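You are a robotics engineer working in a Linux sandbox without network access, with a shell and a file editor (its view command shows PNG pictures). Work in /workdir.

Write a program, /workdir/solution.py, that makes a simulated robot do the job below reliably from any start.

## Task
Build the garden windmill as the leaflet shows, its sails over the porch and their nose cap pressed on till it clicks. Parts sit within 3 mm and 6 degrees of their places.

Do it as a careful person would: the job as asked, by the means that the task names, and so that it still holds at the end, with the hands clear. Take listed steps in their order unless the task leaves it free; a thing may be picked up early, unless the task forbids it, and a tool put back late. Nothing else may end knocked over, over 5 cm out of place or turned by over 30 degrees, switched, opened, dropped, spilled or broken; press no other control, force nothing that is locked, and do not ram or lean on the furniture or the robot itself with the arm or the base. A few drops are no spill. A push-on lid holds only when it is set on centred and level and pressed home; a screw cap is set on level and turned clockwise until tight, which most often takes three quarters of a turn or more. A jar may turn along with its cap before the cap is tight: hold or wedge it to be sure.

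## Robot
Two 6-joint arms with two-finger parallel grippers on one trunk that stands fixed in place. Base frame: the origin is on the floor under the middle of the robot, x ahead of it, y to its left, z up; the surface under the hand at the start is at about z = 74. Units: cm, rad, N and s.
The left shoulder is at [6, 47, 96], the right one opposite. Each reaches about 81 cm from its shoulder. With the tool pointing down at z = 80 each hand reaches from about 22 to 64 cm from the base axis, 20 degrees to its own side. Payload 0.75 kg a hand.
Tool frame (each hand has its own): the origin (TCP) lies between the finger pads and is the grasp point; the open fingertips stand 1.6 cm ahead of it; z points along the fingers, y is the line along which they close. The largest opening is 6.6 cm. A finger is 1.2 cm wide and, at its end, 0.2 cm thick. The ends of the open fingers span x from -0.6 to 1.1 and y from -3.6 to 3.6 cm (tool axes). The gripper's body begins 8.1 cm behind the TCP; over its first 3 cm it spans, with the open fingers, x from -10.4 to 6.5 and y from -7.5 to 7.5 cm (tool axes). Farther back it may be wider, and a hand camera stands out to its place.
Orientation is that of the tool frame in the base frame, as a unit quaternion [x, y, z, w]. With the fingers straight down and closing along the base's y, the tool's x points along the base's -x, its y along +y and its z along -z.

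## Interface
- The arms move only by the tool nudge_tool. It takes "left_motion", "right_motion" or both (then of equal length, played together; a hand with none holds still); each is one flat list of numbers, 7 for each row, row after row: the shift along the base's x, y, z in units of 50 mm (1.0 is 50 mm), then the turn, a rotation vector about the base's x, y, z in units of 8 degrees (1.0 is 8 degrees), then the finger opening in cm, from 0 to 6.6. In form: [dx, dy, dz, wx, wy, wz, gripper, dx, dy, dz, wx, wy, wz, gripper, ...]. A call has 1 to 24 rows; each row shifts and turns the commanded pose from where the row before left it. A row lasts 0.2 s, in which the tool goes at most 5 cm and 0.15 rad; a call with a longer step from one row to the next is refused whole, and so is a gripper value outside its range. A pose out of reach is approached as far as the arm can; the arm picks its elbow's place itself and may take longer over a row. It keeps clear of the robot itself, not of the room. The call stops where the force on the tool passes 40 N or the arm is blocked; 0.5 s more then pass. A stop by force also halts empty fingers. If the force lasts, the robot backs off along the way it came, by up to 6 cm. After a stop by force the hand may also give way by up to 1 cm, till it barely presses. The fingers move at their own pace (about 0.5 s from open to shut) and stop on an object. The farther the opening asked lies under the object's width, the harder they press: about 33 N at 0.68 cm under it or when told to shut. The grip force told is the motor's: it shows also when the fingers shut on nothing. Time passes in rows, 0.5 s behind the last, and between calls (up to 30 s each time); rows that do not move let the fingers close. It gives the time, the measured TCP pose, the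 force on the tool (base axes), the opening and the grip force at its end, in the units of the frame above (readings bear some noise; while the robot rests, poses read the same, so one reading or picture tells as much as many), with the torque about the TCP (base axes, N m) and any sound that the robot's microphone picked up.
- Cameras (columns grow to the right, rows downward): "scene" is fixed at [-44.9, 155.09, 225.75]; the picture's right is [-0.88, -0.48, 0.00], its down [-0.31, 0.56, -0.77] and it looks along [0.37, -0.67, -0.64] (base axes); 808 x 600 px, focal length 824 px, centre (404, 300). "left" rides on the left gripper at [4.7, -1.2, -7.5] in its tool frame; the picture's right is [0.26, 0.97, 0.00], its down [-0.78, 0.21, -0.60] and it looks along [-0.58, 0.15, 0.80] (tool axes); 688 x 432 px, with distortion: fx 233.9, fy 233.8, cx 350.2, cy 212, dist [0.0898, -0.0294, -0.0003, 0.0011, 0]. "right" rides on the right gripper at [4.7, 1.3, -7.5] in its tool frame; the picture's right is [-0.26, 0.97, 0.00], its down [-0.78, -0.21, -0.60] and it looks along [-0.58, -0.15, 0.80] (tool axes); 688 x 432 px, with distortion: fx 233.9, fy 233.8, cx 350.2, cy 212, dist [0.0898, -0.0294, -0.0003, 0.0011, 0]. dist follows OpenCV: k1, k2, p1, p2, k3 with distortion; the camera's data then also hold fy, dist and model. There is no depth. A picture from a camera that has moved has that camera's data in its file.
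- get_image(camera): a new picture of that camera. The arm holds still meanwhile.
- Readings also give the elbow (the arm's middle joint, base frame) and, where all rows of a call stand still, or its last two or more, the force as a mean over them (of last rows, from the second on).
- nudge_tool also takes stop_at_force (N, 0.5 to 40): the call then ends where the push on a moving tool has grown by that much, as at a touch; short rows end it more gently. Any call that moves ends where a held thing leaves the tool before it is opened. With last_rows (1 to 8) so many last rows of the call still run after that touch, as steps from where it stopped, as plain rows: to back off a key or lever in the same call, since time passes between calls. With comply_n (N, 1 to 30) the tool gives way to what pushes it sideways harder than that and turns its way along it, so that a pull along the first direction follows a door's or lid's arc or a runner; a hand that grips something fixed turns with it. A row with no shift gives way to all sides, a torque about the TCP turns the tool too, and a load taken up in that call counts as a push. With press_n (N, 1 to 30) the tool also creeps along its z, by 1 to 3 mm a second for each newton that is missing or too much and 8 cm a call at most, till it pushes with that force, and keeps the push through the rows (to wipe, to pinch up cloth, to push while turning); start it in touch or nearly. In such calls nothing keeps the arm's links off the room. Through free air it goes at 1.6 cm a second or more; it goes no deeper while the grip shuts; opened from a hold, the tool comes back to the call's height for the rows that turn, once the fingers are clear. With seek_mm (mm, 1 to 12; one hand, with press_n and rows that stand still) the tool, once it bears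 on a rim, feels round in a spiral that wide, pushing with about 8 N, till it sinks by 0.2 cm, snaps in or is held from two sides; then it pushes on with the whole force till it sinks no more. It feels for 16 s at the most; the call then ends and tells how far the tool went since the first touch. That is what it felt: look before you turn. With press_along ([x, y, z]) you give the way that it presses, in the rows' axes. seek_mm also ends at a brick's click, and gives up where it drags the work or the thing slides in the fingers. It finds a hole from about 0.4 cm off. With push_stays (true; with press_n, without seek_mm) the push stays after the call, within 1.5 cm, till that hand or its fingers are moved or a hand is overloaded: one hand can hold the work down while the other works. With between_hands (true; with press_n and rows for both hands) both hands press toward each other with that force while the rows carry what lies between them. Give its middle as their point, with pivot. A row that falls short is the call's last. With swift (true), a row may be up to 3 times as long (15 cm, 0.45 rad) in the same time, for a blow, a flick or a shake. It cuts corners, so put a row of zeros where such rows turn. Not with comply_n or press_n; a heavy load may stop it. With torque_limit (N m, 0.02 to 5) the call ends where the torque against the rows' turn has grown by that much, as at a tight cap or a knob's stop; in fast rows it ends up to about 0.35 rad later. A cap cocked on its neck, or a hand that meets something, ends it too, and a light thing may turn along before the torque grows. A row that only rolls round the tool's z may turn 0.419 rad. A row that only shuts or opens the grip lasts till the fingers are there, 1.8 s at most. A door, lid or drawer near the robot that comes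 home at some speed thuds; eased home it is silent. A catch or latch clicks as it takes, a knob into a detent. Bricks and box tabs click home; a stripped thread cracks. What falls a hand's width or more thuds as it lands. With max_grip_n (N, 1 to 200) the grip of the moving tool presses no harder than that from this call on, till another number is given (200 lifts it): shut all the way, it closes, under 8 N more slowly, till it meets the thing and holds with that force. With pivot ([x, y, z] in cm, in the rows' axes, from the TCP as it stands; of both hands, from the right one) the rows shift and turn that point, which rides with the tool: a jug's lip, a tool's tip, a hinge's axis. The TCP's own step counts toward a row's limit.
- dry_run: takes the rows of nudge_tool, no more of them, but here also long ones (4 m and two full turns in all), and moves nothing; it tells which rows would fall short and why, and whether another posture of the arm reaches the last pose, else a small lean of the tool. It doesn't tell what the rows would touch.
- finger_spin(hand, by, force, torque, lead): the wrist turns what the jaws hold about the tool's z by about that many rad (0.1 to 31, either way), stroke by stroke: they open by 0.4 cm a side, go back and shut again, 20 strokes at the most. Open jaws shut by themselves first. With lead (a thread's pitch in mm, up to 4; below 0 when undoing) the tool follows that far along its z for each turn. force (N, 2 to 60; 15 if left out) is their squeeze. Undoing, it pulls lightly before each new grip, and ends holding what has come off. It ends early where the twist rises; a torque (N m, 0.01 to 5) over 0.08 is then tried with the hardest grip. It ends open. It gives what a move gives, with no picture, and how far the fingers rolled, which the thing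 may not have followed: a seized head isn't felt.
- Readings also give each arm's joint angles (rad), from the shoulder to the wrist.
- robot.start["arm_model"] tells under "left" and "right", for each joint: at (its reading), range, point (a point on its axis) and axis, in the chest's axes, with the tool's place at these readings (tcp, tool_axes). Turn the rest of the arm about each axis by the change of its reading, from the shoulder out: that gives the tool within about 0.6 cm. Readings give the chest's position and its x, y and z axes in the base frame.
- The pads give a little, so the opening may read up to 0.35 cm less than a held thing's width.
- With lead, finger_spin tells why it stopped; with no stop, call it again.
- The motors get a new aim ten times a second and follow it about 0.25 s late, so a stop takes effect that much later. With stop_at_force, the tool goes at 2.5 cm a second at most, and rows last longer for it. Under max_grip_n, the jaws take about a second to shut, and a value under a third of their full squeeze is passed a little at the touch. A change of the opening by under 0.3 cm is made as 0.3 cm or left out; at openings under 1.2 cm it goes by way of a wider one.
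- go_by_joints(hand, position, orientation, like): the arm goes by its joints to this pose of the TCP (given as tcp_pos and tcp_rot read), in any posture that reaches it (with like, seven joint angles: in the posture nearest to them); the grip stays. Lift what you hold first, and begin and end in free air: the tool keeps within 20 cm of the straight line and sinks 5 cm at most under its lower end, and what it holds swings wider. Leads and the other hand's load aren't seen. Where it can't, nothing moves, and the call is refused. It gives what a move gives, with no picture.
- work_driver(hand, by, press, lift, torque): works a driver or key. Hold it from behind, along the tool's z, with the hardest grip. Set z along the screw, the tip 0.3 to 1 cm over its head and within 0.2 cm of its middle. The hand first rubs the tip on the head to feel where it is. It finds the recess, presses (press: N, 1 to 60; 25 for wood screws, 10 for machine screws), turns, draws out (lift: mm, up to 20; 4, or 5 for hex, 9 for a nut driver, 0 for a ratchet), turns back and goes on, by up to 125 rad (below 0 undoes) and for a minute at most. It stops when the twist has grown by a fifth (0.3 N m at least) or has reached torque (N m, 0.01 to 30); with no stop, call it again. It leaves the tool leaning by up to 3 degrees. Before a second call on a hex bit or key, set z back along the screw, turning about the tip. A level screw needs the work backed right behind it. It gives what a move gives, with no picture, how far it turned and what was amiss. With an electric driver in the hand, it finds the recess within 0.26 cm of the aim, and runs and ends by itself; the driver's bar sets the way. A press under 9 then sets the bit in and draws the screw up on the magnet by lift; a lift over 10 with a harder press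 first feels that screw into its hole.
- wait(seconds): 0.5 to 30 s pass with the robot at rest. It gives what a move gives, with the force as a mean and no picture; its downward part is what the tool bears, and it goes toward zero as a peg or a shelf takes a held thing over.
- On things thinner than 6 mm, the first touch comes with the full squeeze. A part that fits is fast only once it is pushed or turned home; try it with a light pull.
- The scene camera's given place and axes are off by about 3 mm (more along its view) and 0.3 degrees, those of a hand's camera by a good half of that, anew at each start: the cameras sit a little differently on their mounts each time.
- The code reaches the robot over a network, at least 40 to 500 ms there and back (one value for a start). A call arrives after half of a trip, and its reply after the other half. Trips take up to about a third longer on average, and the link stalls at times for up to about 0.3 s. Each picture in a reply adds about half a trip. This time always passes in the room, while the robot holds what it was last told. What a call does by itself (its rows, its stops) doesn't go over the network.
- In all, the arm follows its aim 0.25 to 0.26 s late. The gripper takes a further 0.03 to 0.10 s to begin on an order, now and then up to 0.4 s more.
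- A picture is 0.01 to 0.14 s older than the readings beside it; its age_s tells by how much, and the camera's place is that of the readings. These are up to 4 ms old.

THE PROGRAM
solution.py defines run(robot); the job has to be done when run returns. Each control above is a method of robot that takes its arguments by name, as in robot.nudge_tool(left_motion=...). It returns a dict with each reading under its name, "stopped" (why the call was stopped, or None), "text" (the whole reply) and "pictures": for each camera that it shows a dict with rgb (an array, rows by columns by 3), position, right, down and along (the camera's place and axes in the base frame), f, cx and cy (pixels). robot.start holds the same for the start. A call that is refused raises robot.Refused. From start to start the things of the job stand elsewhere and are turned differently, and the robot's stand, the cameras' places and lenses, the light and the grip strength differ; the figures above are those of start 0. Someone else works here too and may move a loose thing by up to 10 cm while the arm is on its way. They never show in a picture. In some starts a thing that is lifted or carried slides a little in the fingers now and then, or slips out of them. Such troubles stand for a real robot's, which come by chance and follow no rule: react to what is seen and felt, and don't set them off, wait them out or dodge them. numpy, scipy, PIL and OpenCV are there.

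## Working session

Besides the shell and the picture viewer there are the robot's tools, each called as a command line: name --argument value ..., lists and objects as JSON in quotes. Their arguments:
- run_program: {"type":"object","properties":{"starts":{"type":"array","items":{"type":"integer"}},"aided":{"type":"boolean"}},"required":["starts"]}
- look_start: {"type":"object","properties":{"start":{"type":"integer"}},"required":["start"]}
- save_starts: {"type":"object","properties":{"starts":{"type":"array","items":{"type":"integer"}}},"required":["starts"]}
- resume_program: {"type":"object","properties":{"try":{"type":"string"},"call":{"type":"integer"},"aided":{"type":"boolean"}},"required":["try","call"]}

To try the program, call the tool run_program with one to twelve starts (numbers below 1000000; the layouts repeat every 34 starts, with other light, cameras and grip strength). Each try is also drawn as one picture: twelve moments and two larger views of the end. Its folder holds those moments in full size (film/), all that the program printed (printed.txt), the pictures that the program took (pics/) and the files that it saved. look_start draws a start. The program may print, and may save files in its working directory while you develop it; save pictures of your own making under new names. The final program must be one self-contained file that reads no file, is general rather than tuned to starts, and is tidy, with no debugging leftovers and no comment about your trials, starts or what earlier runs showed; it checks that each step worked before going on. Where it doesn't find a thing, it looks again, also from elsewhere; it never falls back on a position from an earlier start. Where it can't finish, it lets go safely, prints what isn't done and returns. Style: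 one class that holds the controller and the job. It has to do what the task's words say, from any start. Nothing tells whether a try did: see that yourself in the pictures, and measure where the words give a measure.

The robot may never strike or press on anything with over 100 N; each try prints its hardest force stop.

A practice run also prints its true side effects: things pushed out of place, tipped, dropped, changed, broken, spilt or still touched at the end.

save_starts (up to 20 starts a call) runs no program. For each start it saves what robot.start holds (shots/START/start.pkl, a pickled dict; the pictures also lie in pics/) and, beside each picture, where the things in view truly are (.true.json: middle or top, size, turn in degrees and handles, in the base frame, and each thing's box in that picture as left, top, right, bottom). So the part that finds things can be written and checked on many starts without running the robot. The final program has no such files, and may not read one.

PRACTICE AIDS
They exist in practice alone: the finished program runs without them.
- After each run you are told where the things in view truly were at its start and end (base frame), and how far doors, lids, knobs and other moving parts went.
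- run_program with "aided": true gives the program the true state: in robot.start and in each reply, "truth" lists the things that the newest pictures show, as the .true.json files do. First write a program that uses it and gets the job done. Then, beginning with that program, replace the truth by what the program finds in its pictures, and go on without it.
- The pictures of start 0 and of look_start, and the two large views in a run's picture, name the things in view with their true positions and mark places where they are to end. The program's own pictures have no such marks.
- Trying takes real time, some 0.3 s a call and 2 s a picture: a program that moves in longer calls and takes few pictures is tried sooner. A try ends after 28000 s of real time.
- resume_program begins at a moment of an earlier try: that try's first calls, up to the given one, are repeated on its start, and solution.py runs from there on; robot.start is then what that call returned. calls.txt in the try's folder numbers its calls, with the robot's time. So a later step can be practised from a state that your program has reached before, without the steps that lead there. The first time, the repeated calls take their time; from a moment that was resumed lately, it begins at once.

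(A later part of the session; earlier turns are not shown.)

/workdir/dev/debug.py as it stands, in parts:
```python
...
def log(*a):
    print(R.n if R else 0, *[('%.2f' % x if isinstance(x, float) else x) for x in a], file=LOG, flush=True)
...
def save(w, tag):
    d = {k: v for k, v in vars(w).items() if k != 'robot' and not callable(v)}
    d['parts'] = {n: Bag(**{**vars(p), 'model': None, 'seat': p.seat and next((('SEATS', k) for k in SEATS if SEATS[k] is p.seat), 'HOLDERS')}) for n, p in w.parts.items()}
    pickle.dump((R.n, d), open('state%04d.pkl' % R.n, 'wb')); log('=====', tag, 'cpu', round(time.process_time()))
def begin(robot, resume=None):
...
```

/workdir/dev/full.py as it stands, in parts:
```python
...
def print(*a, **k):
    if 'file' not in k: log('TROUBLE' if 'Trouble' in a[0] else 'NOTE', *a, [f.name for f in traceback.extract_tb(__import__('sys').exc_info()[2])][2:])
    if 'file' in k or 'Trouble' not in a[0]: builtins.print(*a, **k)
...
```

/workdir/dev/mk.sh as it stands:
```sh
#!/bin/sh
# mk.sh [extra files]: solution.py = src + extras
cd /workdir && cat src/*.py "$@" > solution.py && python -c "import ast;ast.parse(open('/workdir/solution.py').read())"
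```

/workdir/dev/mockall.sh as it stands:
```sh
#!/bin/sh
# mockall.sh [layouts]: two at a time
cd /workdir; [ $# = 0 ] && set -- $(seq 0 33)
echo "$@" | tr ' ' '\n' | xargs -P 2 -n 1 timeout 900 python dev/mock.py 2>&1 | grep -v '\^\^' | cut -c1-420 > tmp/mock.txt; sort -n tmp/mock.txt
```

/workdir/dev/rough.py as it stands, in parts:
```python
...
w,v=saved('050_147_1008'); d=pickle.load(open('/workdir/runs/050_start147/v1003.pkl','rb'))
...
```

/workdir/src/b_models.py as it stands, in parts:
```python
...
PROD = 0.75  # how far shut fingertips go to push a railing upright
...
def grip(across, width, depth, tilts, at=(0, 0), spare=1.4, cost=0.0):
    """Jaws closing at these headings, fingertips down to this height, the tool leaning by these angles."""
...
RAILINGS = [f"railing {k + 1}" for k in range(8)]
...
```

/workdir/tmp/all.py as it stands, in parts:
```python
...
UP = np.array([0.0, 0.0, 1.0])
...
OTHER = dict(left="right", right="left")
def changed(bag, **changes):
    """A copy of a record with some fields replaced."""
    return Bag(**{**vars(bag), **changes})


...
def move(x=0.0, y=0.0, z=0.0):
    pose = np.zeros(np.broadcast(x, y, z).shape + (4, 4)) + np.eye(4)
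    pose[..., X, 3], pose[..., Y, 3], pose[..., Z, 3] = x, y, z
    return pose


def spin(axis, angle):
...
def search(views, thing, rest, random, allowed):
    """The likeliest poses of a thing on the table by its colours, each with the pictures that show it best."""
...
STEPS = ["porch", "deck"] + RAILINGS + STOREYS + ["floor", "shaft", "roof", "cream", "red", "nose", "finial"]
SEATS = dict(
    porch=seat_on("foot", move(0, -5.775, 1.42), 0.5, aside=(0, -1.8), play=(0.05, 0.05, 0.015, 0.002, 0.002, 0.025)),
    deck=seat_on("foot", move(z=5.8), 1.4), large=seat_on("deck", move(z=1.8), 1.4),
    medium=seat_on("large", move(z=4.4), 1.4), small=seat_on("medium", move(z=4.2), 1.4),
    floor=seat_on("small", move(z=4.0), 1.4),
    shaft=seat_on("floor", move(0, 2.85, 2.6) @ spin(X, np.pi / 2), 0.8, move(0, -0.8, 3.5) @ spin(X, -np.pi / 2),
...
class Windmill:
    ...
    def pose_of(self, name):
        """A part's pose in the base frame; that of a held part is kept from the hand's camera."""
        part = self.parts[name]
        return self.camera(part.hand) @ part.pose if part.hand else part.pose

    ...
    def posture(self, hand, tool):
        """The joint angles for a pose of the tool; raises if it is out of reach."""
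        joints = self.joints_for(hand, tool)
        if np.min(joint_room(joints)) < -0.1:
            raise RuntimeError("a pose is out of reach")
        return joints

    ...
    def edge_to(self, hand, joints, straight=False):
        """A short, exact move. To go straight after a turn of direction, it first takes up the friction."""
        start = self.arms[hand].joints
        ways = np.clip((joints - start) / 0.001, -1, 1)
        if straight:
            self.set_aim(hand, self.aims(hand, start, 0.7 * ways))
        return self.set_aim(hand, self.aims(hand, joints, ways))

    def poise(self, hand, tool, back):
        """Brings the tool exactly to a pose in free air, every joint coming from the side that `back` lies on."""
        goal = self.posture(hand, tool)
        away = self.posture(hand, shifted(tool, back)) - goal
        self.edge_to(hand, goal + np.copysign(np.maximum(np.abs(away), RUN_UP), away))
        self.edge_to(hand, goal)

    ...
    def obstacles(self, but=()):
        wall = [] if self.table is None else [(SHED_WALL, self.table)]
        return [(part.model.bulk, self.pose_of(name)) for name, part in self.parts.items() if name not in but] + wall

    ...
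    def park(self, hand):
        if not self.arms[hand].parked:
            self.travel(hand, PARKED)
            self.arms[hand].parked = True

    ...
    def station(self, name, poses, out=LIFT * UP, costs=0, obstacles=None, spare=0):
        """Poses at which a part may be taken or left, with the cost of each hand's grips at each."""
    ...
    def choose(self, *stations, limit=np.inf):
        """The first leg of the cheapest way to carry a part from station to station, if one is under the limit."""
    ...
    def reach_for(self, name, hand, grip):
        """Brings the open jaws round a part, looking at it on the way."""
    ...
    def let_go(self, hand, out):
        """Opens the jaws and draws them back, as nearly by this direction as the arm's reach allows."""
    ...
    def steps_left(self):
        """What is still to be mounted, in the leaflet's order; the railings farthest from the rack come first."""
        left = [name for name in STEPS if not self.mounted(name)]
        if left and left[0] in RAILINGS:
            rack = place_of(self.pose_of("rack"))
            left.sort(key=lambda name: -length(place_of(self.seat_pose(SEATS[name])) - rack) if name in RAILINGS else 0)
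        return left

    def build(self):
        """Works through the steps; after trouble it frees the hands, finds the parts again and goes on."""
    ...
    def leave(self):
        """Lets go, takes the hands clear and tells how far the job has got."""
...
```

```bash
cd /workdir && cat > dev/prod.py <<'EOF'

def run(robot):
    w = begin(robot)
    try:
        w.build(); save(w, 'built')
        rng = np.random.default_rng()
        if not w.steps_left():
            for k in [0, 1, 7][::1] + [int(rng.integers(2, 7))]:
                n = RAILINGS[k]; inward = k in (0, 1, 7) or rng.random() < .4
                side = SEATS[n].pose @ spin(Z, np.pi * inward)
                st = w.station('rail', (w.pose_of('deck') @ side)[None], obstacles=w.obstacles([n])); plan = w.choose(st, st, limit=1.5)
                if plan:
                    hand = plan.hand; log('TILT', n, inward)
                    w.park(OTHER[hand]); w.reach_for('deck', hand, changed(plan.grip, pose=side @ plan.grip.pose))
                    slot = w.pose_of('deck') @ side
                    w.poise(hand, slot @ move(y=-PROD - .38) @ plan.grip.pose, 0.5 * slot[:3, Y])
                    w.edge_to(hand, w.posture(hand, slot @ plan.grip.pose), True); w.let_go(hand, UP)
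                    if 'mock' in os.getcwd(): w.parts[n].pose = w.parts[n].pose @ spin(X, -.11 if inward else .11); w.parts[n].seat = None
            w.shaken, w.failures = STEPS, []
            w.build()
    except Exception as e: log('FAIL', e, traceback.format_exc()[-900:]); w.leave()
    save(w, 'end')
EOF
dev/mk.sh dev/debug.py dev/prod.py && timeout 550 dev/mockall.sh 24 25 2>&1 | tail -3; grep -h "TILT\|prod\|FAIL\|TROUBLE" runs/mock_start24/log.txt | cut -c1-150
```

```text
24 calls 1376 111s carries 25 slides 3 missing [] [] 0
25 calls 1325 123s carries 22 slides 4 missing [] [] 0
1085 TILT railing 1 True
1099 TILT railing 2 True
1113 TILT railing 8 True
1127 TILT railing 7 False
1220 prod railing 1 0.35 right 3.29 [ 0.    0.82 -0.57] [-0.87  0.29  0.41]
1230 prodded [-0.   -0.75  0.  ]
1236 prod railing 2 0.35 right 2.94 [ 0.71  0.41 -0.57] [-0.18  0.89  0.41]
1244 prodded [-0.   -0.75 -0.  ]
1250 prod railing 8 0.35 right 1.45 [ 0.68 -0.18 -0.71] [-0.68  0.18 -0.71]
1260 prodded [-0.   -0.75 -0.  ]
1266 prod railing 7 -0.35 right 0.36 [-0.21 -0.37 -0.91] [ 0.45  0.78 -0.42]
1274 prodded [ 0.   -0.75 -0.  ]
```

run_program --starts '[273,274,275,276,277,278,279,280,281,282,283,284]'

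```text
start 273: the program ran to its end; ended at 2201 s after 1560 calls; force stops 0; side effects: none; picture: runs/062_start273/film.png
truly, at the start (base frame, cm): windmill foot middle [55.8, 0.1, 77.6], turned 19.0 degrees; porch middle [30.0, 15.6, 75.9], turned -60.0 degrees; stage deck middle [51.9, 18.2, 75.6], turned -78.0 degrees; white railing middle [27.3, 7.6, 76.6], turned -74.0 degrees; white railing middle [29.2, 0.9, 76.6], turned -74.0 degrees; white railing middle [30.5, 8.5, 76.6], turned -74.0 degrees; white railing middle [32.5, 1.8, 76.6], turned -74.0 degrees; white railing middle [33.8, 9.5, 76.6], turned -74.0 degrees; white railing middle [35.7, 2.7, 76.6], turned -74.0 degrees; white railing middle [37.1, 10.4, 76.6], turned -74.0 degrees; white railing middle [39.0, 3.7, 76.6], turned -74.0 degrees; large thatched storey middle [65.1, 34.3, 76.9], turned -14.0 degrees; medium thatched storey middle [36.1, 39.5, 76.8], turned -1.0 degrees; small thatched storey middle [24.9, 34.8, 76.7], turned 41.0 degrees; green cap floor middle [37.3, -17.3, 75.3], turned 94.0 degrees; windshaft middle [46.5, -43.4, 80.0], turned -86.0 degrees
truly, at the end (base frame, cm): windmill foot middle [42.7, -13.4, 77.6], turned -120.0 degrees; porch middle [37.7, -10.5, 77.3], turned -120.0 degrees; stage deck middle [42.7, -13.5, 81.4], turned -30.0 degrees; white railing middle [36.2, -9.7, 82.2], turned 60.0 degrees; white railing middle [35.2, -15.5, 82.2], turned 105.0 degrees; white railing middle [38.8, -20.1, 82.2], turned -30.0 degrees; white railing middle [44.6, -20.9, 82.2], turned 15.0 degrees; white railing middle [49.3, -17.4, 82.2], turned -120.0 degrees; white railing middle [50.1, -11.5, 82.2], turned -75.0 degrees; white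 railing middle [46.6, -6.8, 82.2], turned 150.0 degrees; white railing middle [40.8, -6.2, 82.2], turned -165.0 degrees; large thatched storey middle [42.7, -13.5, 84.5], turned -31.0 degrees; medium thatched storey middle [42.8, -13.5, 88.8], turned -120.0 degrees; small thatched storey middle [42.7, -13.5, 92.9], turned 150.0 degrees; green cap floor middle [42.8, -13.5, 95.5], turned -120.0 degrees; cap roof middle [42.7, -13.6, 98.0], turned -120.0 degrees
Trouble with the roof: the move was cut short (stopped in row 8 (right hand): the held thing left the tool; the commanded pose is now the measured one).
The windmill is built and its nose cap has clicked.
Trouble with the railing 1: the railing 1 does not sit right.
Trouble with the railing 1: the railing 1 does not sit right.
Trouble with the railing 1: the railing 1 does not sit right.
Trouble with the railing 1: the railing 1 does not sit right.
Trouble with the railing 1: the railing 1 does not sit right.
Trouble with the railing 1: the railing 1 does not sit right.
Trouble with the railing 1: the railing 1 does not sit right.
Trouble with the railing 1: the railing 1 does not sit right.
Trouble with the railing 1: the railing 1 does not sit right.
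Trouble with the railing 1: the railing 1 does not sit right.
Trouble with the railing 1: the railing 1 does not sit right.
Trouble with the railing 1: the railing 1 does not sit right.
Not done, or not seen in place: railing 1, railing 8.

start 274: the program ran to its end; ended at 1961 s after 1306 calls; force stops 0; side effects: none; picture: runs/062_start274/film.png
truly, at the start (base frame, cm): windmill foot middle [53.0, 3.9, 77.6], turned -81.0 degrees; porch middle [40.9, -3.8, 75.9], turned 76.0 degrees; stage deck middle [51.9, 24.1, 75.6], turned -89.0 degrees; white railing middle [24.6, 16.9, 76.6], turned -66.0 degrees; white railing middle [27.4, 10.5, 76.6], turned -66.0 degrees; white railing middle [27.7, 18.3, 76.6], turned -66.0 degrees; white railing middle [30.5, 11.9, 76.6], turned -66.0 degrees; white railing middle [30.8, 19.7, 76.6], turned -66.0 degrees; white railing middle [33.6, 13.3, 76.6], turned -66.0 degrees; white railing middle [33.9, 21.0, 76.6], turned -66.0 degrees; white railing middle [36.7, 14.6, 76.6], turned -66.0 degrees; large thatched storey middle [55.6, 42.6, 76.9], turned 83.0 degrees; medium thatched storey middle [35.0, 46.6, 76.8], turned 22.0 degrees; small thatched storey middle [24.9, 40.5, 76.7], turned 53.0 degrees; green cap floor middle [33.1, -6.9, 75.3], turned -77.0 degrees; cap roof middle [44.6, -28.8, 76.0], turned 104.0 degrees
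truly, at the end (base frame, cm): windmill foot middle [35.4, -4.2, 77.6], turned 19.0 degrees; stage deck middle [35.4, -4.1, 81.4], turned -71.0 degrees; white railing middle [42.3, -7.6, 82.2], turned -116.0 degrees; white railing middle [42.7, -1.7, 82.2], turned 109.0 degrees; white railing middle [38.8, 2.7, 82.2], turned -26.0 degrees; white railing middle [32.9, 3.1, 82.2], turned -161.0 degrees; white railing middle [28.5, -0.7, 82.2], turned 64.0 degrees; white railing middle [28.1, -6.6, 82.2], turned -71.0 degrees; white railing middle [32.0, -11.1, 82.2], turned 154.0 degrees; large thatched storey middle [35.4, -4.1, 84.5], turned -71.0 degrees; medium thatched storey middle [35.5, -4.1, 88.8], turned -161.0 degrees; small thatched storey middle [35.5, -4.1, 92.9], turned 109.0 degrees; green cap floor middle [35.5, -4.1, 95.5], turned 20.0 degrees; cap roof middle [35.4, -4.1, 98.0], turned 21.0 degrees; cream sail pair middle [37.3, -9.0, 96.8], turned 23.0 degrees; red sail pair middle [37.7, -10.1, 96.8], turned -67.0 degrees
Trouble with the foot: the left hand has met something.
The windmill is built and its nose cap has clicked.
Trouble with the railing 1: no hand can take the railing 1 to its place.
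The windmill is built and its nose cap has clicked.

start 275: the program ran to its end; ended at 2148 s after 1310 calls; force stops 0; side effects: none; picture: runs/062_start275/film.png
truly, at the start (base frame, cm): windmill foot middle [55.2, -17.2, 77.6], turned 68.0 degrees; porch middle [41.5, -9.3, 75.9], turned -25.0 degrees; stage deck middle [64.4, 8.1, 75.6], turned -2.0 degrees; white railing middle [41.5, 7.7, 76.6], turned -97.0 degrees; white railing middle [40.6, 0.7, 76.6], turned -97.0 degrees; white railing middle [44.9, 7.3, 76.6], turned -97.0 degrees; white railing middle [44.0, 0.3, 76.6], turned -97.0 degrees; white railing middle [48.2, 6.8, 76.6], turned -97.0 degrees; white railing middle [47.4, -0.1, 76.6], turned -97.0 degrees; white railing middle [51.6, 6.4, 76.6], turned -97.0 degrees; white railing middle [50.7, -0.5, 76.6], turned -97.0 degrees; large thatched storey middle [72.3, 28.0, 76.9], turned -34.0 degrees; medium thatched storey middle [57.0, 29.5, 76.8], turned 125.0 degrees; small thatched storey middle [42.5, 25.1, 76.7], turned 41.0 degrees; green cap floor middle [34.3, -20.0, 75.3], turned -13.0 degrees; windshaft middle [33.2, -55.1, 80.0], turned -121.0 degrees
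truly, at the end (base frame, cm): windmill foot middle [39.4, -13.5, 77.6], turned -1.0 degrees; stage deck middle [39.3, -13.4, 81.4], turned 89.0 degrees; white railing middle [39.2, -21.2, 82.2], turned -1.0 degrees; white railing middle [44.6, -19.0, 82.2], turned 44.0 degrees; white railing middle [47.0, -13.6, 82.2], turned -91.0 degrees; white railing middle [44.8, -8.1, 82.2], turned -46.0 degrees; white railing middle [39.5, -5.8, 82.2], turned -1.0 degrees; white railing middle [34.0, -7.9, 82.2], turned -136.0 degrees; white railing middle [31.6, -13.3, 82.2], turned -91.0 degrees; white railing middle [33.8, -18.8, 82.2], turned -46.0 degrees; large thatched storey middle [39.3, -13.4, 84.5], turned -91.0 degrees; medium thatched storey middle [39.3, -13.4, 88.8], turned -1.0 degrees; small thatched storey middle [39.3, -13.3, 92.9], turned -90.0 degrees; green cap floor middle [39.2, -13.2, 95.5], turned 0.0 degrees; cap roof middle [39.3, -13.3, 98.0], turned 0.0 degrees; cream sail pair middle [39.2, -18.5, 96.8], turned -177.0 degrees
The windmill is built and its nose cap has clicked.
Trouble with the railing 1: the railing 1 does not sit right.
The windmill is built and its nose cap has clicked.

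start 276: the program ran to its end; ended at 1713 s after 1312 calls; force stops 0; side effects: none; picture: runs/062_start276/film.png
truly, at the start (base frame, cm): windmill foot middle [59.8, -7.4, 77.6], turned 88.0 degrees; porch middle [35.1, 0.2, 75.9], turned 92.0 degrees; stage deck middle [55.8, 14.4, 75.6], turned -103.0 degrees; white railing middle [31.5, 22.7, 76.6], turned -86.0 degrees; white railing middle [32.0, 15.7, 76.6], turned -86.0 degrees; white railing middle [34.9, 22.9, 76.6], turned -86.0 degrees; white railing middle [35.4, 15.9, 76.6], turned -86.0 degrees; white railing middle [38.3, 23.2, 76.6], turned -86.0 degrees; white railing middle [38.8, 16.2, 76.6], turned -86.0 degrees; white railing middle [41.7, 23.4, 76.6], turned -86.0 degrees; white railing middle [42.2, 16.4, 76.6], turned -86.0 degrees; large thatched storey middle [64.4, 32.1, 76.9], turned -13.0 degrees; medium thatched storey middle [44.4, 34.5, 76.8], turned -49.0 degrees; small thatched storey middle [35.6, 47.2, 76.7], turned -157.0 degrees; green cap floor middle [32.9, -18.5, 75.3], turned -101.0 degrees; windshaft middle [30.7, -41.4, 80.0], turned -106.0 degrees
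truly, at the end (base frame, cm): windmill foot middle [33.5, -1.0, 77.6], turned 20.0 degrees; stage deck middle [33.5, -0.9, 81.4], turned -70.0 degrees; white railing middle [30.2, -7.9, 82.2], turned 155.0 degrees; white railing middle [26.3, -3.7, 82.2], turned -70.0 degrees; white railing middle [26.5, 2.2, 82.2], turned 66.0 degrees; white railing middle [30.8, 6.3, 82.2], turned -160.0 degrees; white railing middle [36.7, 6.1, 82.2], turned -25.0 degrees; white railing middle [40.7, 1.7, 82.2], turned -70.0 degrees; white railing middle [40.5, -4.2, 82.2], turned 65.0 degrees; white railing middle [36.1, -8.2, 82.2], turned -160.0 degrees; large thatched storey middle [33.5, -0.9, 84.5], turned -70.0 degrees; medium thatched storey middle [33.5, -1.0, 88.8], turned 20.0 degrees; small thatched storey middle [33.5, -1.0, 92.9], turned 20.0 degrees; green cap floor middle [33.5, -0.9, 95.5], turned 19.0 degrees; cap roof middle [33.5, -1.0, 98.0], turned 19.0 degrees; cream sail pair middle [35.2, -5.9, 96.8], turned 19.0 degrees
Trouble with the deck: the deck is not where it was.
The windmill is built and its nose cap has clicked.
The windmill is built and its nose cap has clicked.

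start 277: the program ran to its end; ended at 1777 s after 1151 calls; force stops 0; side effects: none; picture: runs/062_start277/film.png
truly, at the start (base frame, cm): windmill foot middle [53.1, 3.6, 77.6], turned -103.0 degrees; porch middle [33.9, 33.1, 75.9], turned -146.0 degrees; stage deck middle [52.4, 28.1, 75.6], turned 16.0 degrees; white railing middle [30.3, 24.8, 76.6], turned -86.0 degrees; white railing middle [30.9, 17.8, 76.6], turned -86.0 degrees; white railing middle [33.7, 25.0, 76.6], turned -86.0 degrees; white railing middle [34.3, 18.0, 76.6], turned -86.0 degrees; white railing middle [37.1, 25.3, 76.6], turned -86.0 degrees; white railing middle [37.7, 18.3, 76.6], turned -86.0 degrees; white railing middle [40.5, 25.5, 76.6], turned -86.0 degrees; white railing middle [41.0, 18.6, 76.6], turned -86.0 degrees; large thatched storey middle [42.2, 45.1, 76.9], turned 3.0 degrees; medium thatched storey middle [26.2, 49.5, 76.8], turned -59.0 degrees; small thatched storey middle [23.7, 33.8, 76.7], turned -98.0 degrees; green cap floor middle [37.7, -2.7, 75.3], turned -171.0 degrees; windshaft middle [41.9, -42.1, 80.0], turned -102.0 degrees
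truly, at the end (base frame, cm): windmill foot middle [33.5, 5.1, 77.6], turned 0.0 degrees; porch middle [33.4, -0.6, 77.3], turned 0.0 degrees; stage deck middle [33.5, 5.1, 81.4], turned 91.0 degrees; white railing middle [33.5, -2.6, 82.2], turned -179.0 degrees; white railing middle [39.0, -0.3, 82.2], turned 46.0 degrees; white railing middle [41.2, 5.2, 82.2], turned 91.0 degrees; white railing middle [38.8, 10.7, 82.2], turned -44.0 degrees; white railing middle [33.3, 12.8, 82.2], turned 1.0 degrees; white railing middle [28.0, 10.5, 82.2], turned -134.0 degrees; white railing middle [25.8, 5.0, 82.2], turned -89.0 degrees; white railing middle [28.2, -0.4, 82.2], turned -44.0 degrees; large thatched storey middle [33.4, 5.2, 84.5], turned -179.0 degrees; medium thatched storey middle [33.4, 5.2, 88.8], turned 91.0 degrees; small thatched storey middle [33.4, 5.2, 92.9], turned 91.0 degrees; green cap floor middle [49.4, -9.0, 75.6], turned 15.0 degrees; windshaft middle [41.9, -42.1, 80.0], turned -102.0 degrees
Trouble with the floor: the move was cut short (stopped in row 19 (right hand): the held thing left the tool; the commanded pose is now the measured one).
Trouble with the porch: no hand can take the porch to its place.
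Trouble with the porch: no hand can take the porch to its place.
Trouble with the porch: no hand can take the porch to its place.
Trouble with the porch: no hand can take the porch to its place.
Trouble with the porch: the porch is nowhere to be seen.
Trouble with the porch: the porch is nowhere to be seen.
Trouble with the porch: the porch is nowhere to be seen.
Trouble with the porch: the porch is nowhere to be seen.
Trouble with the porch: the porch is nowhere to be seen.
Trouble with the porch: the porch is nowhere to be seen.
Trouble with the porch: the porch is nowhere to be seen.
Trouble with the porch: the porch is nowhere to be seen.
Not done, or not seen in place: porch, floor, shaft, roof, cream, red, nose, finial.

start 278: the program ran to its end; ended at 2393 s after 1772 calls; force stops 0; side effects: none; picture: runs/062_start278/film.png
truly, at the start (base frame, cm): windmill foot middle [56.7, -9.4, 77.6], turned -164.0 degrees; porch middle [45.4, 2.5, 75.9], turned -23.0 degrees; stage deck middle [63.2, 12.7, 75.6], turned -112.0 degrees; white railing middle [41.0, 18.7, 76.6], turned -109.0 degrees; white railing middle [38.7, 12.1, 76.6], turned -109.0 degrees; white railing middle [44.2, 17.6, 76.6], turned -109.0 degrees; white railing middle [42.0, 11.0, 76.6], turned -109.0 degrees; white railing middle [47.4, 16.5, 76.6], turned -109.0 degrees; white railing middle [45.2, 9.9, 76.6], turned -109.0 degrees; white railing middle [50.7, 15.4, 76.6], turned -109.0 degrees; white railing middle [48.4, 8.8, 76.6], turned -109.0 degrees; large thatched storey middle [71.8, 28.8, 76.9], turned -2.0 degrees; medium thatched storey middle [60.1, 32.5, 76.8], turned -176.0 degrees; small thatched storey middle [47.3, 31.8, 76.7], turned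 95.0 degrees; green cap floor middle [34.0, -20.1, 75.3], turned -67.0 degrees; windshaft middle [31.2, -43.7, 80.0], turned -95.0 degrees
truly, at the end (base frame, cm): windmill foot middle [37.1, -12.8, 77.6], turned -79.0 degrees; porch middle [31.5, -13.9, 77.3], turned -79.0 degrees; stage deck middle [37.1, -12.9, 81.4], turned -169.0 degrees; white railing middle [30.8, -8.7, 82.2], turned -124.0 degrees; white railing middle [35.7, -5.1, 82.2], turned 11.0 degrees; white railing middle [41.4, -6.5, 82.2], turned -34.0 degrees; white railing middle [44.6, -11.4, 82.2], turned -79.0 degrees; white railing middle [43.5, -17.1, 82.2], turned -124.0 degrees; white railing middle [38.6, -20.5, 82.2], turned 11.0 degrees; white railing middle [32.8, -19.3, 82.2], turned 146.0 degrees; white railing middle [29.7, -14.3, 82.2], turned -79.0 degrees; large thatched storey middle [37.1, -12.8, 84.5], turned -79.0 degrees; medium thatched storey middle [37.1, -12.8, 88.8], turned -168.0 degrees; small thatched storey middle [37.1, -12.8, 92.9], turned 103.0 degrees; green cap floor middle [37.2, -12.8, 95.5], turned -79.0 degrees; cap roof middle [37.2, -12.8, 98.0], turned -80.0 degrees
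Trouble with the foot: the foot is not where it was.
Trouble with the roof: the move was cut short (out of reach).
Trouble with the roof: the move was cut short (out of reach).
Trouble with the roof: the move was cut short (out of reach).
The windmill is built and its nose cap has clicked.
Trouble with the railing 1: the railing 1 does not sit right.
Trouble with the railing 1: the railing 1 does not sit right.
Trouble with the railing 1: the railing 1 does not sit right.
Trouble with the railing 1: the railing 1 does not sit right.
Trouble with the railing 1: the railing 1 does not sit right.
Trouble with the railing 1: the railing 1 does not sit right.
Trouble with the railing 1: the railing 1 does not sit right.
Trouble with the railing 1: the railing 1 does not sit right.
Trouble with the railing 1: the railing 1 does not sit right.
Trouble with the railing 1: the railing 1 does not sit right.
Trouble with the railing 1: the railing 1 does not sit right.
Trouble with the railing 1: the railing 1 does not sit right.
Not done, or not seen in place: railing 1, railing 6, railing 7, railing 8.

start 279: the program ran to its end; ended at 2605 s after 1465 calls; force stops 0; side effects: none; picture: runs/062_start279/film.png
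truly, at the start (base frame, cm): windmill foot middle [48.5, 3.7, 77.6], turned -75.0 degrees; porch middle [24.2, 0.1, 75.9], turned 155.0 degrees; stage deck middle [46.7, 28.3, 75.6], turned -4.0 degrees; white railing middle [23.5, 31.2, 76.6], turned -96.0 degrees; white railing middle [22.8, 24.2, 76.6], turned -96.0 degrees; white railing middle [26.9, 30.8, 76.6], turned -96.0 degrees; white railing middle [26.2, 23.8, 76.6], turned -96.0 degrees; white railing middle [30.3, 30.4, 76.6], turned -96.0 degrees; white railing middle [29.5, 23.4, 76.6], turned -96.0 degrees; white railing middle [33.7, 30.0, 76.6], turned -96.0 degrees; white railing middle [32.9, 23.1, 76.6], turned -96.0 degrees; large thatched storey middle [58.3, 53.3, 76.9], turned -148.0 degrees; medium thatched storey middle [41.4, 44.1, 76.8], turned -83.0 degrees; small thatched storey middle [29.7, 48.0, 76.7], turned 121.0 degrees; green cap floor middle [33.7, -6.3, 75.3], turned -136.0 degrees; windshaft middle [34.1, -40.0, 80.0], turned -113.0 degrees
truly, at the end (base frame, cm): windmill foot middle [36.9, 7.9, 77.6], turned -58.0 degrees; porch middle [32.0, 4.9, 77.3], turned -58.0 degrees; stage deck middle [36.9, 7.9, 81.4], turned -148.0 degrees; white railing middle [30.4, 3.8, 82.2], turned 122.0 degrees; white railing middle [35.2, 0.4, 82.2], turned 167.0 degrees; white railing middle [41.0, 1.4, 82.2], turned -148.0 degrees; white railing middle [44.4, 6.2, 82.2], turned 77.0 degrees; white railing middle [43.4, 12.0, 82.2], turned 122.0 degrees; white railing middle [38.7, 15.4, 82.2], turned -13.0 degrees; white railing middle [32.8, 14.5, 82.2], turned 32.0 degrees; white railing middle [29.4, 9.6, 82.2], turned -103.0 degrees; large thatched storey middle [37.0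, 7.9, 84.5], turned 122.0 degrees; medium thatched storey middle [37.0, 7.9, 88.8], turned 122.0 degrees; small thatched storey middle [36.9, 7.9, 92.9], turned -58.0 degrees; green cap floor middle [37.0, 8.0, 95.5], turned -58.0 degrees; cap roof middle [36.9, 8.0, 98.0], turned -58.0 degrees
The windmill is built and its nose cap has clicked.
Trouble with the railing 2: the railing 2 does not sit right.
Trouble with the railing 2: the railing 2 does not sit right.
Trouble with the railing 2: the railing 2 does not sit right.
Trouble with the railing 2: the railing 2 does not sit right.
Trouble with the railing 2: the railing 2 does not sit right.
Trouble with the railing 2: the railing 2 does not sit right.
Trouble with the railing 2: the railing 2 does not sit right.
Trouble with the railing 2: the railing 2 does not sit right.
Trouble with the railing 2: the railing 2 does not sit right.
Trouble with the railing 2: the railing 2 does not sit right.
The windmill is built and its nose cap has clicked.

start 280: the program ran to its end; ended at 2421 s after 1552 calls; force stops 0; side effects: none; picture: runs/062_start280/film.png
truly, at the start (base frame, cm): windmill foot middle [57.2, 3.2, 77.6], turned -19.0 degrees; porch middle [42.4, 11.9, 75.9], turned -48.0 degrees; stage deck middle [55.2, 25.7, 75.6], turned -92.0 degrees; white railing middle [33.2, 27.2, 76.6], turned -90.0 degrees; white railing middle [33.3, 20.2, 76.6], turned -90.0 degrees; white railing middle [36.6, 27.3, 76.6], turned -90.0 degrees; white railing middle [36.7, 20.3, 76.6], turned -90.0 degrees; white railing middle [40.0, 27.3, 76.6], turned -90.0 degrees; white railing middle [40.1, 20.3, 76.6], turned -90.0 degrees; white railing middle [43.4, 27.3, 76.6], turned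 -90.0 degrees; white railing middle [43.5, 20.3, 76.6], turned -90.0 degrees; large thatched storey middle [59.7, 41.4, 76.9], turned 89.0 degrees; medium thatched storey middle [72.0, 31.0, 76.8], turned -66.0 degrees; small thatched storey middle [43.6, 43.8, 76.7], turned -119.0 degrees; green cap floor middle [38.3, -6.6, 75.3], turned 89.0 degrees; windshaft middle [39.0, -40.2, 80.0], turned -116.0 degrees
truly, at the end (base frame, cm): windmill foot middle [39.5, 4.7, 77.6], turned -1.0 degrees; stage deck middle [39.6, 4.7, 81.4], turned -90.0 degrees; white railing middle [39.5, -2.9, 82.2], turned -180.0 degrees; white railing middle [44.9, -0.6, 82.2], turned 45.0 degrees; white railing middle [47.3, 4.7, 82.2], turned 90.0 degrees; white railing middle [44.9, 10.0, 82.2], turned 135.0 degrees; white railing middle [39.5, 12.4, 82.2], turned 180.0 degrees; white railing middle [34.1, 10.1, 82.2], turned 45.0 degrees; white railing middle [31.9, 4.7, 82.2], turned 90.0 degrees; large thatched storey middle [39.6, 4.7, 84.5], turned 0.0 degrees; medium thatched storey middle [39.6, 4.7, 88.8], turned -90.0 degrees; small thatched storey middle [39.6, 4.7, 92.9], turned 0.0 degrees; green cap floor middle [39.7, 4.7, 95.5], turned -1.0 degrees; cap roof middle [39.6, 4.7, 98.0], turned -1.0 degrees; cream sail pair middle [39.6, -0.5, 96.8], turned 177.0 degrees; red sail pair middle [39.6, -1.7, 96.8], turned -90.0 degrees
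Trouble with the deck: the deck is not where it was.
The windmill is built and its nose cap has clicked.
Trouble with the railing 1: the railing 1 does not sit right.
Trouble with the railing 1: the railing 1 does not sit right.
Trouble with the railing 1: the railing 1 does not sit right.
Trouble with the railing 1: the railing 1 does not sit right.
Trouble with the railing 1: the railing 1 does not sit right.
Trouble with the railing 1: the railing 1 does not sit right.
Trouble with the railing 1: the railing 1 does not sit right.
Trouble with the railing 1: the railing 1 does not sit right.
Trouble with the railing 1: the railing 1 does not sit right.
Trouble with the railing 1: the railing 1 does not sit right.
Trouble with the railing 1: the railing 1 does not sit right.
Trouble with the railing 1: the railing 1 does not sit right.
Not done, or not seen in place: railing 1, railing 2, railing 4, railing 8.

start 281: the program ran to its end; ended at 1830 s after 1419 calls; force stops 0; side effects: none; picture: runs/062_start281/film.png
truly, at the start (base frame, cm): windmill foot middle [42.4, 3.2, 77.6], turned -158.0 degrees; porch middle [36.1, -28.7, 75.9], turned -169.0 degrees; stage deck middle [45.5, 23.1, 75.6], turned -76.0 degrees; white railing middle [23.4, 21.3, 76.6], turned -83.0 degrees; white railing middle [24.2, 14.3, 76.6], turned -83.0 degrees; white railing middle [26.8, 21.7, 76.6], turned -83.0 degrees; white railing middle [27.6, 14.7, 76.6], turned -83.0 degrees; white railing middle [30.2, 22.1, 76.6], turned -83.0 degrees; white railing middle [31.0, 15.1, 76.6], turned -83.0 degrees; white railing middle [33.5, 22.5, 76.6], turned -83.0 degrees; white railing middle [34.3, 15.5, 76.6], turned -83.0 degrees; large thatched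 storey middle [28.3, 50.9, 76.9], turned -70.0 degrees; medium thatched storey middle [45.1, 44.8, 76.8], turned -112.0 degrees; small thatched storey middle [29.2, 34.7, 76.7], turned 59.0 degrees; green cap floor middle [65.6, -22.1, 75.3], turned -137.0 degrees; windshaft middle [41.0, -37.1, 80.0], turned -89.0 degrees
truly, at the end (base frame, cm): windmill foot middle [36.1, 1.6, 77.6], turned -1.0 degrees; porch middle [36.0, -4.1, 77.3], turned -1.0 degrees; stage deck middle [36.1, 1.7, 81.4], turned 0.0 degrees; white railing middle [30.5, -3.7, 82.2], turned 135.0 degrees; white railing middle [28.4, 1.8, 82.2], turned -90.0 degrees; white railing middle [30.7, 7.2, 82.2], turned 45.0 degrees; white railing middle [36.2, 9.4, 82.2], turned 180.0 degrees; white railing middle [43.8, 1.7, 82.2], turned 89.0 degrees; white railing middle [41.4, -3.8, 82.2], turned -135.0 degrees; white railing middle [35.9, -6.0, 82.2], turned 0.0 degrees; large thatched storey middle [36.1, 1.7, 84.5], turned 90.0 degrees; medium thatched storey middle [36.1, 1.7, 88.8], turned -90.0 degrees; small thatched storey middle [36.1, 1.7, 92.9], turned -91.0 degrees; green cap floor middle [36.1, 1.8, 95.5], turned -1.0 degrees; cap roof middle [36.1, 1.8, 98.0], turned -1.0 degrees; cream sail pair middle [36.0, -3.5, 96.8], turned 178.0 degrees
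Trouble with the foot: the foot is not where it was.
The windmill is built and its nose cap has clicked.
Trouble with the railing 8: the railing 8 does not sit right.
The windmill is built and its nose cap has clicked.

start 282: the program ran to its end; ended at 2443 s after 1520 calls; force stops 0; side effects: none; picture: runs/062_start282/film.png
truly, at the start (base frame, cm): windmill foot middle [43.0, -12.4, 77.6], turned -101.0 degrees; porch middle [25.8, -15.0, 75.9], turned 57.0 degrees; stage deck middle [56.2, 8.1, 75.6], turned 139.0 degrees; white railing middle [27.8, 13.7, 76.6], turned -101.0 degrees; white railing middle [26.4, 6.8, 76.6], turned -101.0 degrees; white railing middle [31.1, 13.0, 76.6], turned -101.0 degrees; white railing middle [29.8, 6.2, 76.6], turned -101.0 degrees; white railing middle [34.5, 12.4, 76.6], turned -101.0 degrees; white railing middle [33.1, 5.5, 76.6], turned -101.0 degrees; white railing middle [37.8, 11.7, 76.6], turned -101.0 degrees; white railing middle [36.4, 4.8, 76.6], turned -101.0 degrees; large thatched storey middle [67.9, 31.4, 76.9], turned 116.0 degrees; medium thatched storey middle [50.9, 34.6, 76.8], turned -161.0 degrees; small thatched storey middle [33.1, 23.0, 76.7], turned -90.0 degrees; green cap floor middle [28.6, -5.8, 75.3], turned 170.0 degrees; windshaft middle [23.8, -54.1, 80.0], turned -117.0 degrees
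truly, at the end (base frame, cm): windmill foot middle [38.9, -10.4, 77.6], turned -82.0 degrees; porch middle [33.2, -11.2, 77.3], turned -82.0 degrees; stage deck middle [38.9, -10.4, 81.4], turned 97.0 degrees; white railing middle [33.0, -5.7, 82.2], turned 52.0 degrees; white railing middle [38.0, -2.7, 82.2], turned -173.0 degrees; white railing middle [43.6, -4.4, 82.2], turned 142.0 degrees; white railing middle [46.5, -9.6, 82.2], turned -83.0 degrees; white railing middle [44.9, -15.2, 82.2], turned -129.0 degrees; white railing middle [39.7, -18.1, 82.2], turned -173.0 degrees; white railing middle [34.0, -16.5, 82.2], turned 142.0 degrees; white railing middle [31.4, -11.3, 82.2], turned -83.0 degrees; large thatched storey middle [38.9, -10.4, 84.5], turned 7.0 degrees; medium thatched storey middle [38.9, -10.5, 88.8], turned -172.0 degrees; small thatched storey middle [38.9, -10.5, 92.9], turned 98.0 degrees; green cap floor middle [39.0, -10.4, 95.5], turned -81.0 degrees; cap roof middle [39.0, -10.5, 98.0], turned -81.0 degrees
The windmill is built and its nose cap has clicked.
Trouble with the railing 1: the railing 1 does not sit right.
Trouble with the railing 1: the railing 1 does not sit right.
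Trouble with the railing 1: the railing 1 does not sit right.
Trouble with the railing 1: the railing 1 does not sit right.
Trouble with the railing 1: the railing 1 does not sit right.
Trouble with the railing 1: the railing 1 does not sit right.
Trouble with the railing 1: the railing 1 does not sit right.
Trouble with the railing 1: the railing 1 does not sit right.
Trouble with the railing 1: the railing 1 does not sit right.
Trouble with the railing 1: the railing 1 does not sit right.
Trouble with the railing 1: the railing 1 does not sit right.
Trouble with the railing 1: the railing 1 does not sit right.
Not done, or not seen in place: railing 1, railing 8.

start 283: the program ran to its end; ended at 1902 s after 1278 calls; force stops 0; side effects: none; picture: runs/062_start283/film.png
truly, at the start (base frame, cm): windmill foot middle [50.7, -17.3, 77.6], turned -102.0 degrees; porch middle [29.5, -16.1, 75.9], turned 151.0 degrees; stage deck middle [64.1, 12.4, 75.6], turned -97.0 degrees; white railing middle [34.1, 10.1, 76.6], turned -105.0 degrees; white railing middle [32.3, 3.3, 76.6], turned -105.0 degrees; white railing middle [37.3, 9.2, 76.6], turned -105.0 degrees; white railing middle [35.5, 2.4, 76.6], turned -105.0 degrees; white railing middle [40.6, 8.3, 76.6], turned -105.0 degrees; white railing middle [38.8, 1.6, 76.6], turned -105.0 degrees; white railing middle [43.9, 7.4, 76.6], turned -105.0 degrees; white railing middle [42.1, 0.7, 76.6], turned -105.0 degrees; large thatched storey middle [63.8, 33.6, 76.9], turned 125.0 degrees; medium thatched storey middle [49.9, 19.6, 76.8], turned -105.0 degrees; small thatched storey middle [46.8, 32.0, 76.7], turned -165.0 degrees; green cap floor middle [28.9, -39.3, 75.3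], turned -101.0 degrees; windshaft middle [30.6, -53.5, 80.0], turned -77.0 degrees
truly, at the end (base frame, cm): windmill foot middle [36.2, -13.6, 77.6], turned -100.0 degrees; stage deck middle [36.2, -13.7, 81.4], turned 170.0 degrees; white railing middle [28.6, -12.3, 82.2], turned -101.0 degrees; white railing middle [29.9, -18.1, 82.2], turned 125.0 degrees; white railing middle [34.8, -21.3, 82.2], turned -10.0 degrees; white railing middle [40.6, -20.0, 82.2], turned -145.0 degrees; white railing middle [43.8, -15.1, 82.2], turned -100.0 degrees; white railing middle [42.5, -9.3, 82.2], turned -55.0 degrees; white railing middle [37.5, -6.1, 82.2], turned -10.0 degrees; white railing middle [31.8, -7.3, 82.2], turned 35.0 degrees; large thatched storey middle [36.2, -13.6, 84.5], turned 80.0 degrees; medium thatched storey middle [36.1, -13.6, 88.8], turned -100.0 degrees; small thatched storey middle [36.1, -13.6, 92.9], turned 170.0 degrees; green cap floor middle [36.2, -13.6, 95.5], turned -100.0 degrees; windshaft middle [33.7, -13.2, 96.8], turned -100.0 degrees; cap roof middle [36.1, -13.6, 98.0], turned -99.0 degrees
The windmill is built and its nose cap has clicked.
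Trouble with the railing 8: the railing 8 does not sit right.
Trouble with the railing 8: the railing 8 does not sit right.
Trouble with the railing 8: the railing 8 does not sit right.
The windmill is built and its nose cap has clicked.

start 284: the program ran to its end; ended at 2070 s after 1341 calls; force stops 0; side effects: none; picture: runs/062_start284/film.png
truly, at the start (base frame, cm): windmill foot middle [56.5, -0.1, 77.6], turned 109.0 degrees; porch middle [45.6, -4.5, 75.9], turned 62.0 degrees; stage deck middle [48.3, 23.7, 75.6], turned -71.0 degrees; white railing middle [24.6, 22.4, 76.6], turned -81.0 degrees; white railing middle [25.7, 15.5, 76.6], turned -81.0 degrees; white railing middle [28.0, 22.9, 76.6], turned -81.0 degrees; white railing middle [29.0, 16.0, 76.6], turned -81.0 degrees; white railing middle [31.3, 23.4, 76.6], turned -81.0 degrees; white railing middle [32.4, 16.5, 76.6], turned -81.0 degrees; white railing middle [34.7, 24.0, 76.6], turned -81.0 degrees; white railing middle [35.8, 17.0, 76.6], turned -81.0 degrees; large thatched storey middle [57.9, 45.8, 76.9], turned 68.0 degrees; medium thatched storey middle [32.4, 37.8, 76.8], turned 46.0 degrees; small thatched storey middle [28.8, 1.5, 76.7], turned -12.0 degrees; green cap floor middle [38.2, -14.3, 75.3], turned 157.0 degrees; windshaft middle [42.7, -36.0, 80.0], turned -79.0 degrees
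truly, at the end (base frame, cm): windmill foot middle [32.8, 2.3, 77.6], turned 5.0 degrees; stage deck middle [32.8, 2.3, 81.4], turned 6.0 degrees; white railing middle [33.5, -5.4, 82.2], turned -174.0 degrees; white railing middle [37.7, 8.2, 82.2], turned -39.0 degrees; white railing middle [32.0, 9.9, 82.2], turned -174.0 degrees; white railing middle [26.8, 7.2, 82.2], turned 50.0 degrees; large thatched storey middle [32.8, 2.3, 84.5], turned 6.0 degrees; medium thatched storey middle [32.8, 2.2, 88.8], turned -84.0 degrees; small thatched storey middle [32.8, 2.2, 92.9], turned 96.0 degrees; green cap floor middle [32.8, 2.2, 95.5], turned 6.0 degrees; cap roof middle [32.7, 2.2, 98.0], turned 6.0 degrees; cream sail pair middle [33.3, -3.0, 96.8], turned 5.0 degrees; red sail pair middle [33.4, -4.2, 96.8], turned 87.0 degrees; red finial middle [32.8, 2.1, 100.9], turned 156.0 degrees; yellow nose cap middle [33.6, -5.6, 96.8], turned -174.0 degrees; socket block middle [40.3, -36.5, 75.6], turned -79.0 degrees
The windmill is built and its nose cap has clicked.
The windmill is built and its nose cap has clicked.
```

```bash
cd /workdir; cat > dev/prodstat.py <<'EOF'
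import re,glob,sys,numpy as np
for f in sorted(glob.glob('/workdir/runs/%s_start*/log.txt'%sys.argv[1])):
    out=[]
    for l in open(f):
        if ' TILT ' in l: out.append('T'+l.split()[3])
        elif ' prod ' in l: p=l.split(); out.append('| %s r%s %s c%s'%(p[0],p[3],p[4],p[6][:3])); on=1
        elif ' prodded ' in l: v=np.array(re.search(r'\[(.*)\]',l).group(1).split(),float); out.append('(%+.2f,%+.2f)'%(v[1]+.75,v[2]))
        elif out and ' left railing' in l: v=np.array(re.search(r'\[(.*)\]',l).group(1).split(),float); out.append('>%.2f'%(v[1]-3.2*v[3]))
    print(f[-11:-8],' '.join(out)[:int(sys.argv[2])])
EOF
python dev/prodstat.py 062 330
```

```text
273 T1 T2 T8 T3 | 1214 r2 0.37 c1.5 (+0.08,+0.13) >-0.05 | 1230 r1 0.37 c2.3 (-0.02,+0.01) >0.31 | 1259 r1 0.34 c2.3 (-0.03,+0.08) >0.31 | 1284 r1 0.35 c2.8 (-0.06,+0.01) >0.31 | 1310 r1 0.34 c2.4 (-0.01,+0.05) >0.31 | 1336 r1 0.34 c3.3 (+0.08,+0.05) >0.33 | 1368 r1 0.36 c3.9 (-0.02,+0.05) >0.36 | 1394 r1 0.36 c3.5 (-0.04,+0.05) >0.
274 T1 T2 T8 T7 | 1217 r1 0.34 c3.9 (+0.02,-0.03) >-0.06 | 1233 r8 0.35 c1.5 (+0.07,+0.07) >-0.01 | 1249 r2 0.36 c2.0 (-0.03,-0.18) >-0.00 | 1268 r7 0.32 c1.1 (+0.01,+0.02) >-0.05
275 T1 T2 T8 T7 | 1226 r1 0.32 c3.1 (+0.03,-0.03) >0.34 | 1254 r1 0.33 c3.2 (-0.03,+0.01) >-0.01 | 1271 r8 0.36 c1.5 (+0.01,+0.07) >-0.02
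276 T1 T2 T8 T4 | 1235 r8 0.37 c1.5 (+0.01,+0.01) >-0.02 | 1251 r1 0.36 c3.2 (-0.05,+0.01) >-0.08 | 1267 r2 0.37 c1.9 (+0.01,+0.01) >-0.02
277 
278 T1 T2 T8 T6 | 1462 r2 0.31 c1.5 (+0.01,+0.12) >-0.05 | 1478 r1 -0.39 c0.9 (-0.03,+0.10) >0.36 | 1502 r1 0.32 c3.5 (-0.01,+0.08) >0.31 | 1526 r1 0.35 c3.0 (+0.04,+0.14) >0.33 | 1554 r1 0.35 c2.8 (+0.05,+0.11) >0.32 | 1580 r1 0.33 c2.8 (+0.03,+0.18) >0.32 | 1604 r1 0.33 c3.1 (+0.00,+0.12) >0.30 | 1628 r1 0.33 c3.5 (+0.04,+0.19) >0
279 T1 T2 T8 T6 | 1081 r2 0.37 c2.9 (+0.02,-0.03) >0.34 | 1113 r2 0.36 c3.7 (+0.01,+0.00) >0.34 | 1142 r2 0.37 c3.7 (+0.02,-0.02) >0.36 | 1172 r2 0.37 c5.4 (+0.02,-0.01) >0.34 | 1204 r2 0.37 c4.8 (+0.00,+0.04) >0.34 | 1234 r2 0.37 c4.5 (+0.00,-0.04) >0.33 | 1261 r2 0.36 c6.8 (+0.03,-0.02) >0.35 | 1291 r2 0.36 c5.2 (+0.08,+0.05) >0.3
280 T1 T2 T8 T4 | 1235 r1 0.34 c2.7 (+0.03,+0.07) >0.29 | 1262 r1 0.34 c2.9 (+0.06,+0.18) >0.31 | 1289 r1 0.33 c4.0 (+0.04,+0.18) >0.30 | 1316 r1 0.33 c3.1 (+0.10,+0.13) >0.30 | 1342 r1 0.33 c3.7 (+0.02,+0.12) >0.27 | 1370 r1 0.32 c4.6 (-0.02,+0.08) >0.27 | 1396 r1 0.34 c7.3 (+0.03,+0.15) >0.30 | 1422 r1 0.33 c3.3 (+0.02,+0.15) >0.2
281 T1 T2 T8 T6 | 1325 r2 0.34 c2.1 (+0.08,-0.05) >0.00 | 1341 r1 0.33 c3.1 (-0.04,-0.01) >-0.12 | 1358 r8 0.34 c2.1 (+0.04,-0.00) >0.23 | 1385 r8 0.22 c2.6 (+0.03,-0.00) >-0.04
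282 T1 T2 T8 T5 | 1216 r2 0.37 c1.7 (+0.02,+0.06) >0.03 | 1231 r1 0.38 c2.5 (-0.02,+0.09) >0.30 | 1256 r1 0.31 c2.5 (-0.02,+0.07) >0.29 | 1280 r1 0.33 c4.9 (+0.04,+0.14) >0.29 | 1304 r1 0.33 c3.5 (+0.02,+0.12) >0.28 | 1329 r1 0.31 c3.3 (-0.03,+0.09) >0.32 | 1353 r1 0.34 c3.1 (+0.09,+0.16) >0.30 | 1377 r1 0.33 c5.0 (+0.07,+0.11) >0.2
283 T1 T2 T8 | 1114 r2 0.37 c1.4 (+0.07,+0.11) >-0.02 | 1131 r1 0.36 c2.3 (-0.08,+0.05) >-0.04 | 1147 r8 0.39 c3.8 (+0.05,+0.04) >0.35 | 1179 r8 0.37 c4.1 (+0.04,+0.05) >0.36 | 1209 r8 0.36 c4.8 (+0.05,+0.05) >0.34 | 1239 r8 0.35 c6.3 (+0.02,+0.04) >-0.03
284 T1 T2 T8 T5 | 1254 r1 0.33 c3.3 (+0.03,+0.05) >-0.13 | 1269 r2 0.37 c2.0 (+0.03,-0.04) >-0.02 | 1287 r8 0.35 c1.9 (+0.00,+0.10) >-0.02 | 1306 r5 0.35 c1.0 (+0.01,+0.06) >0.15
```

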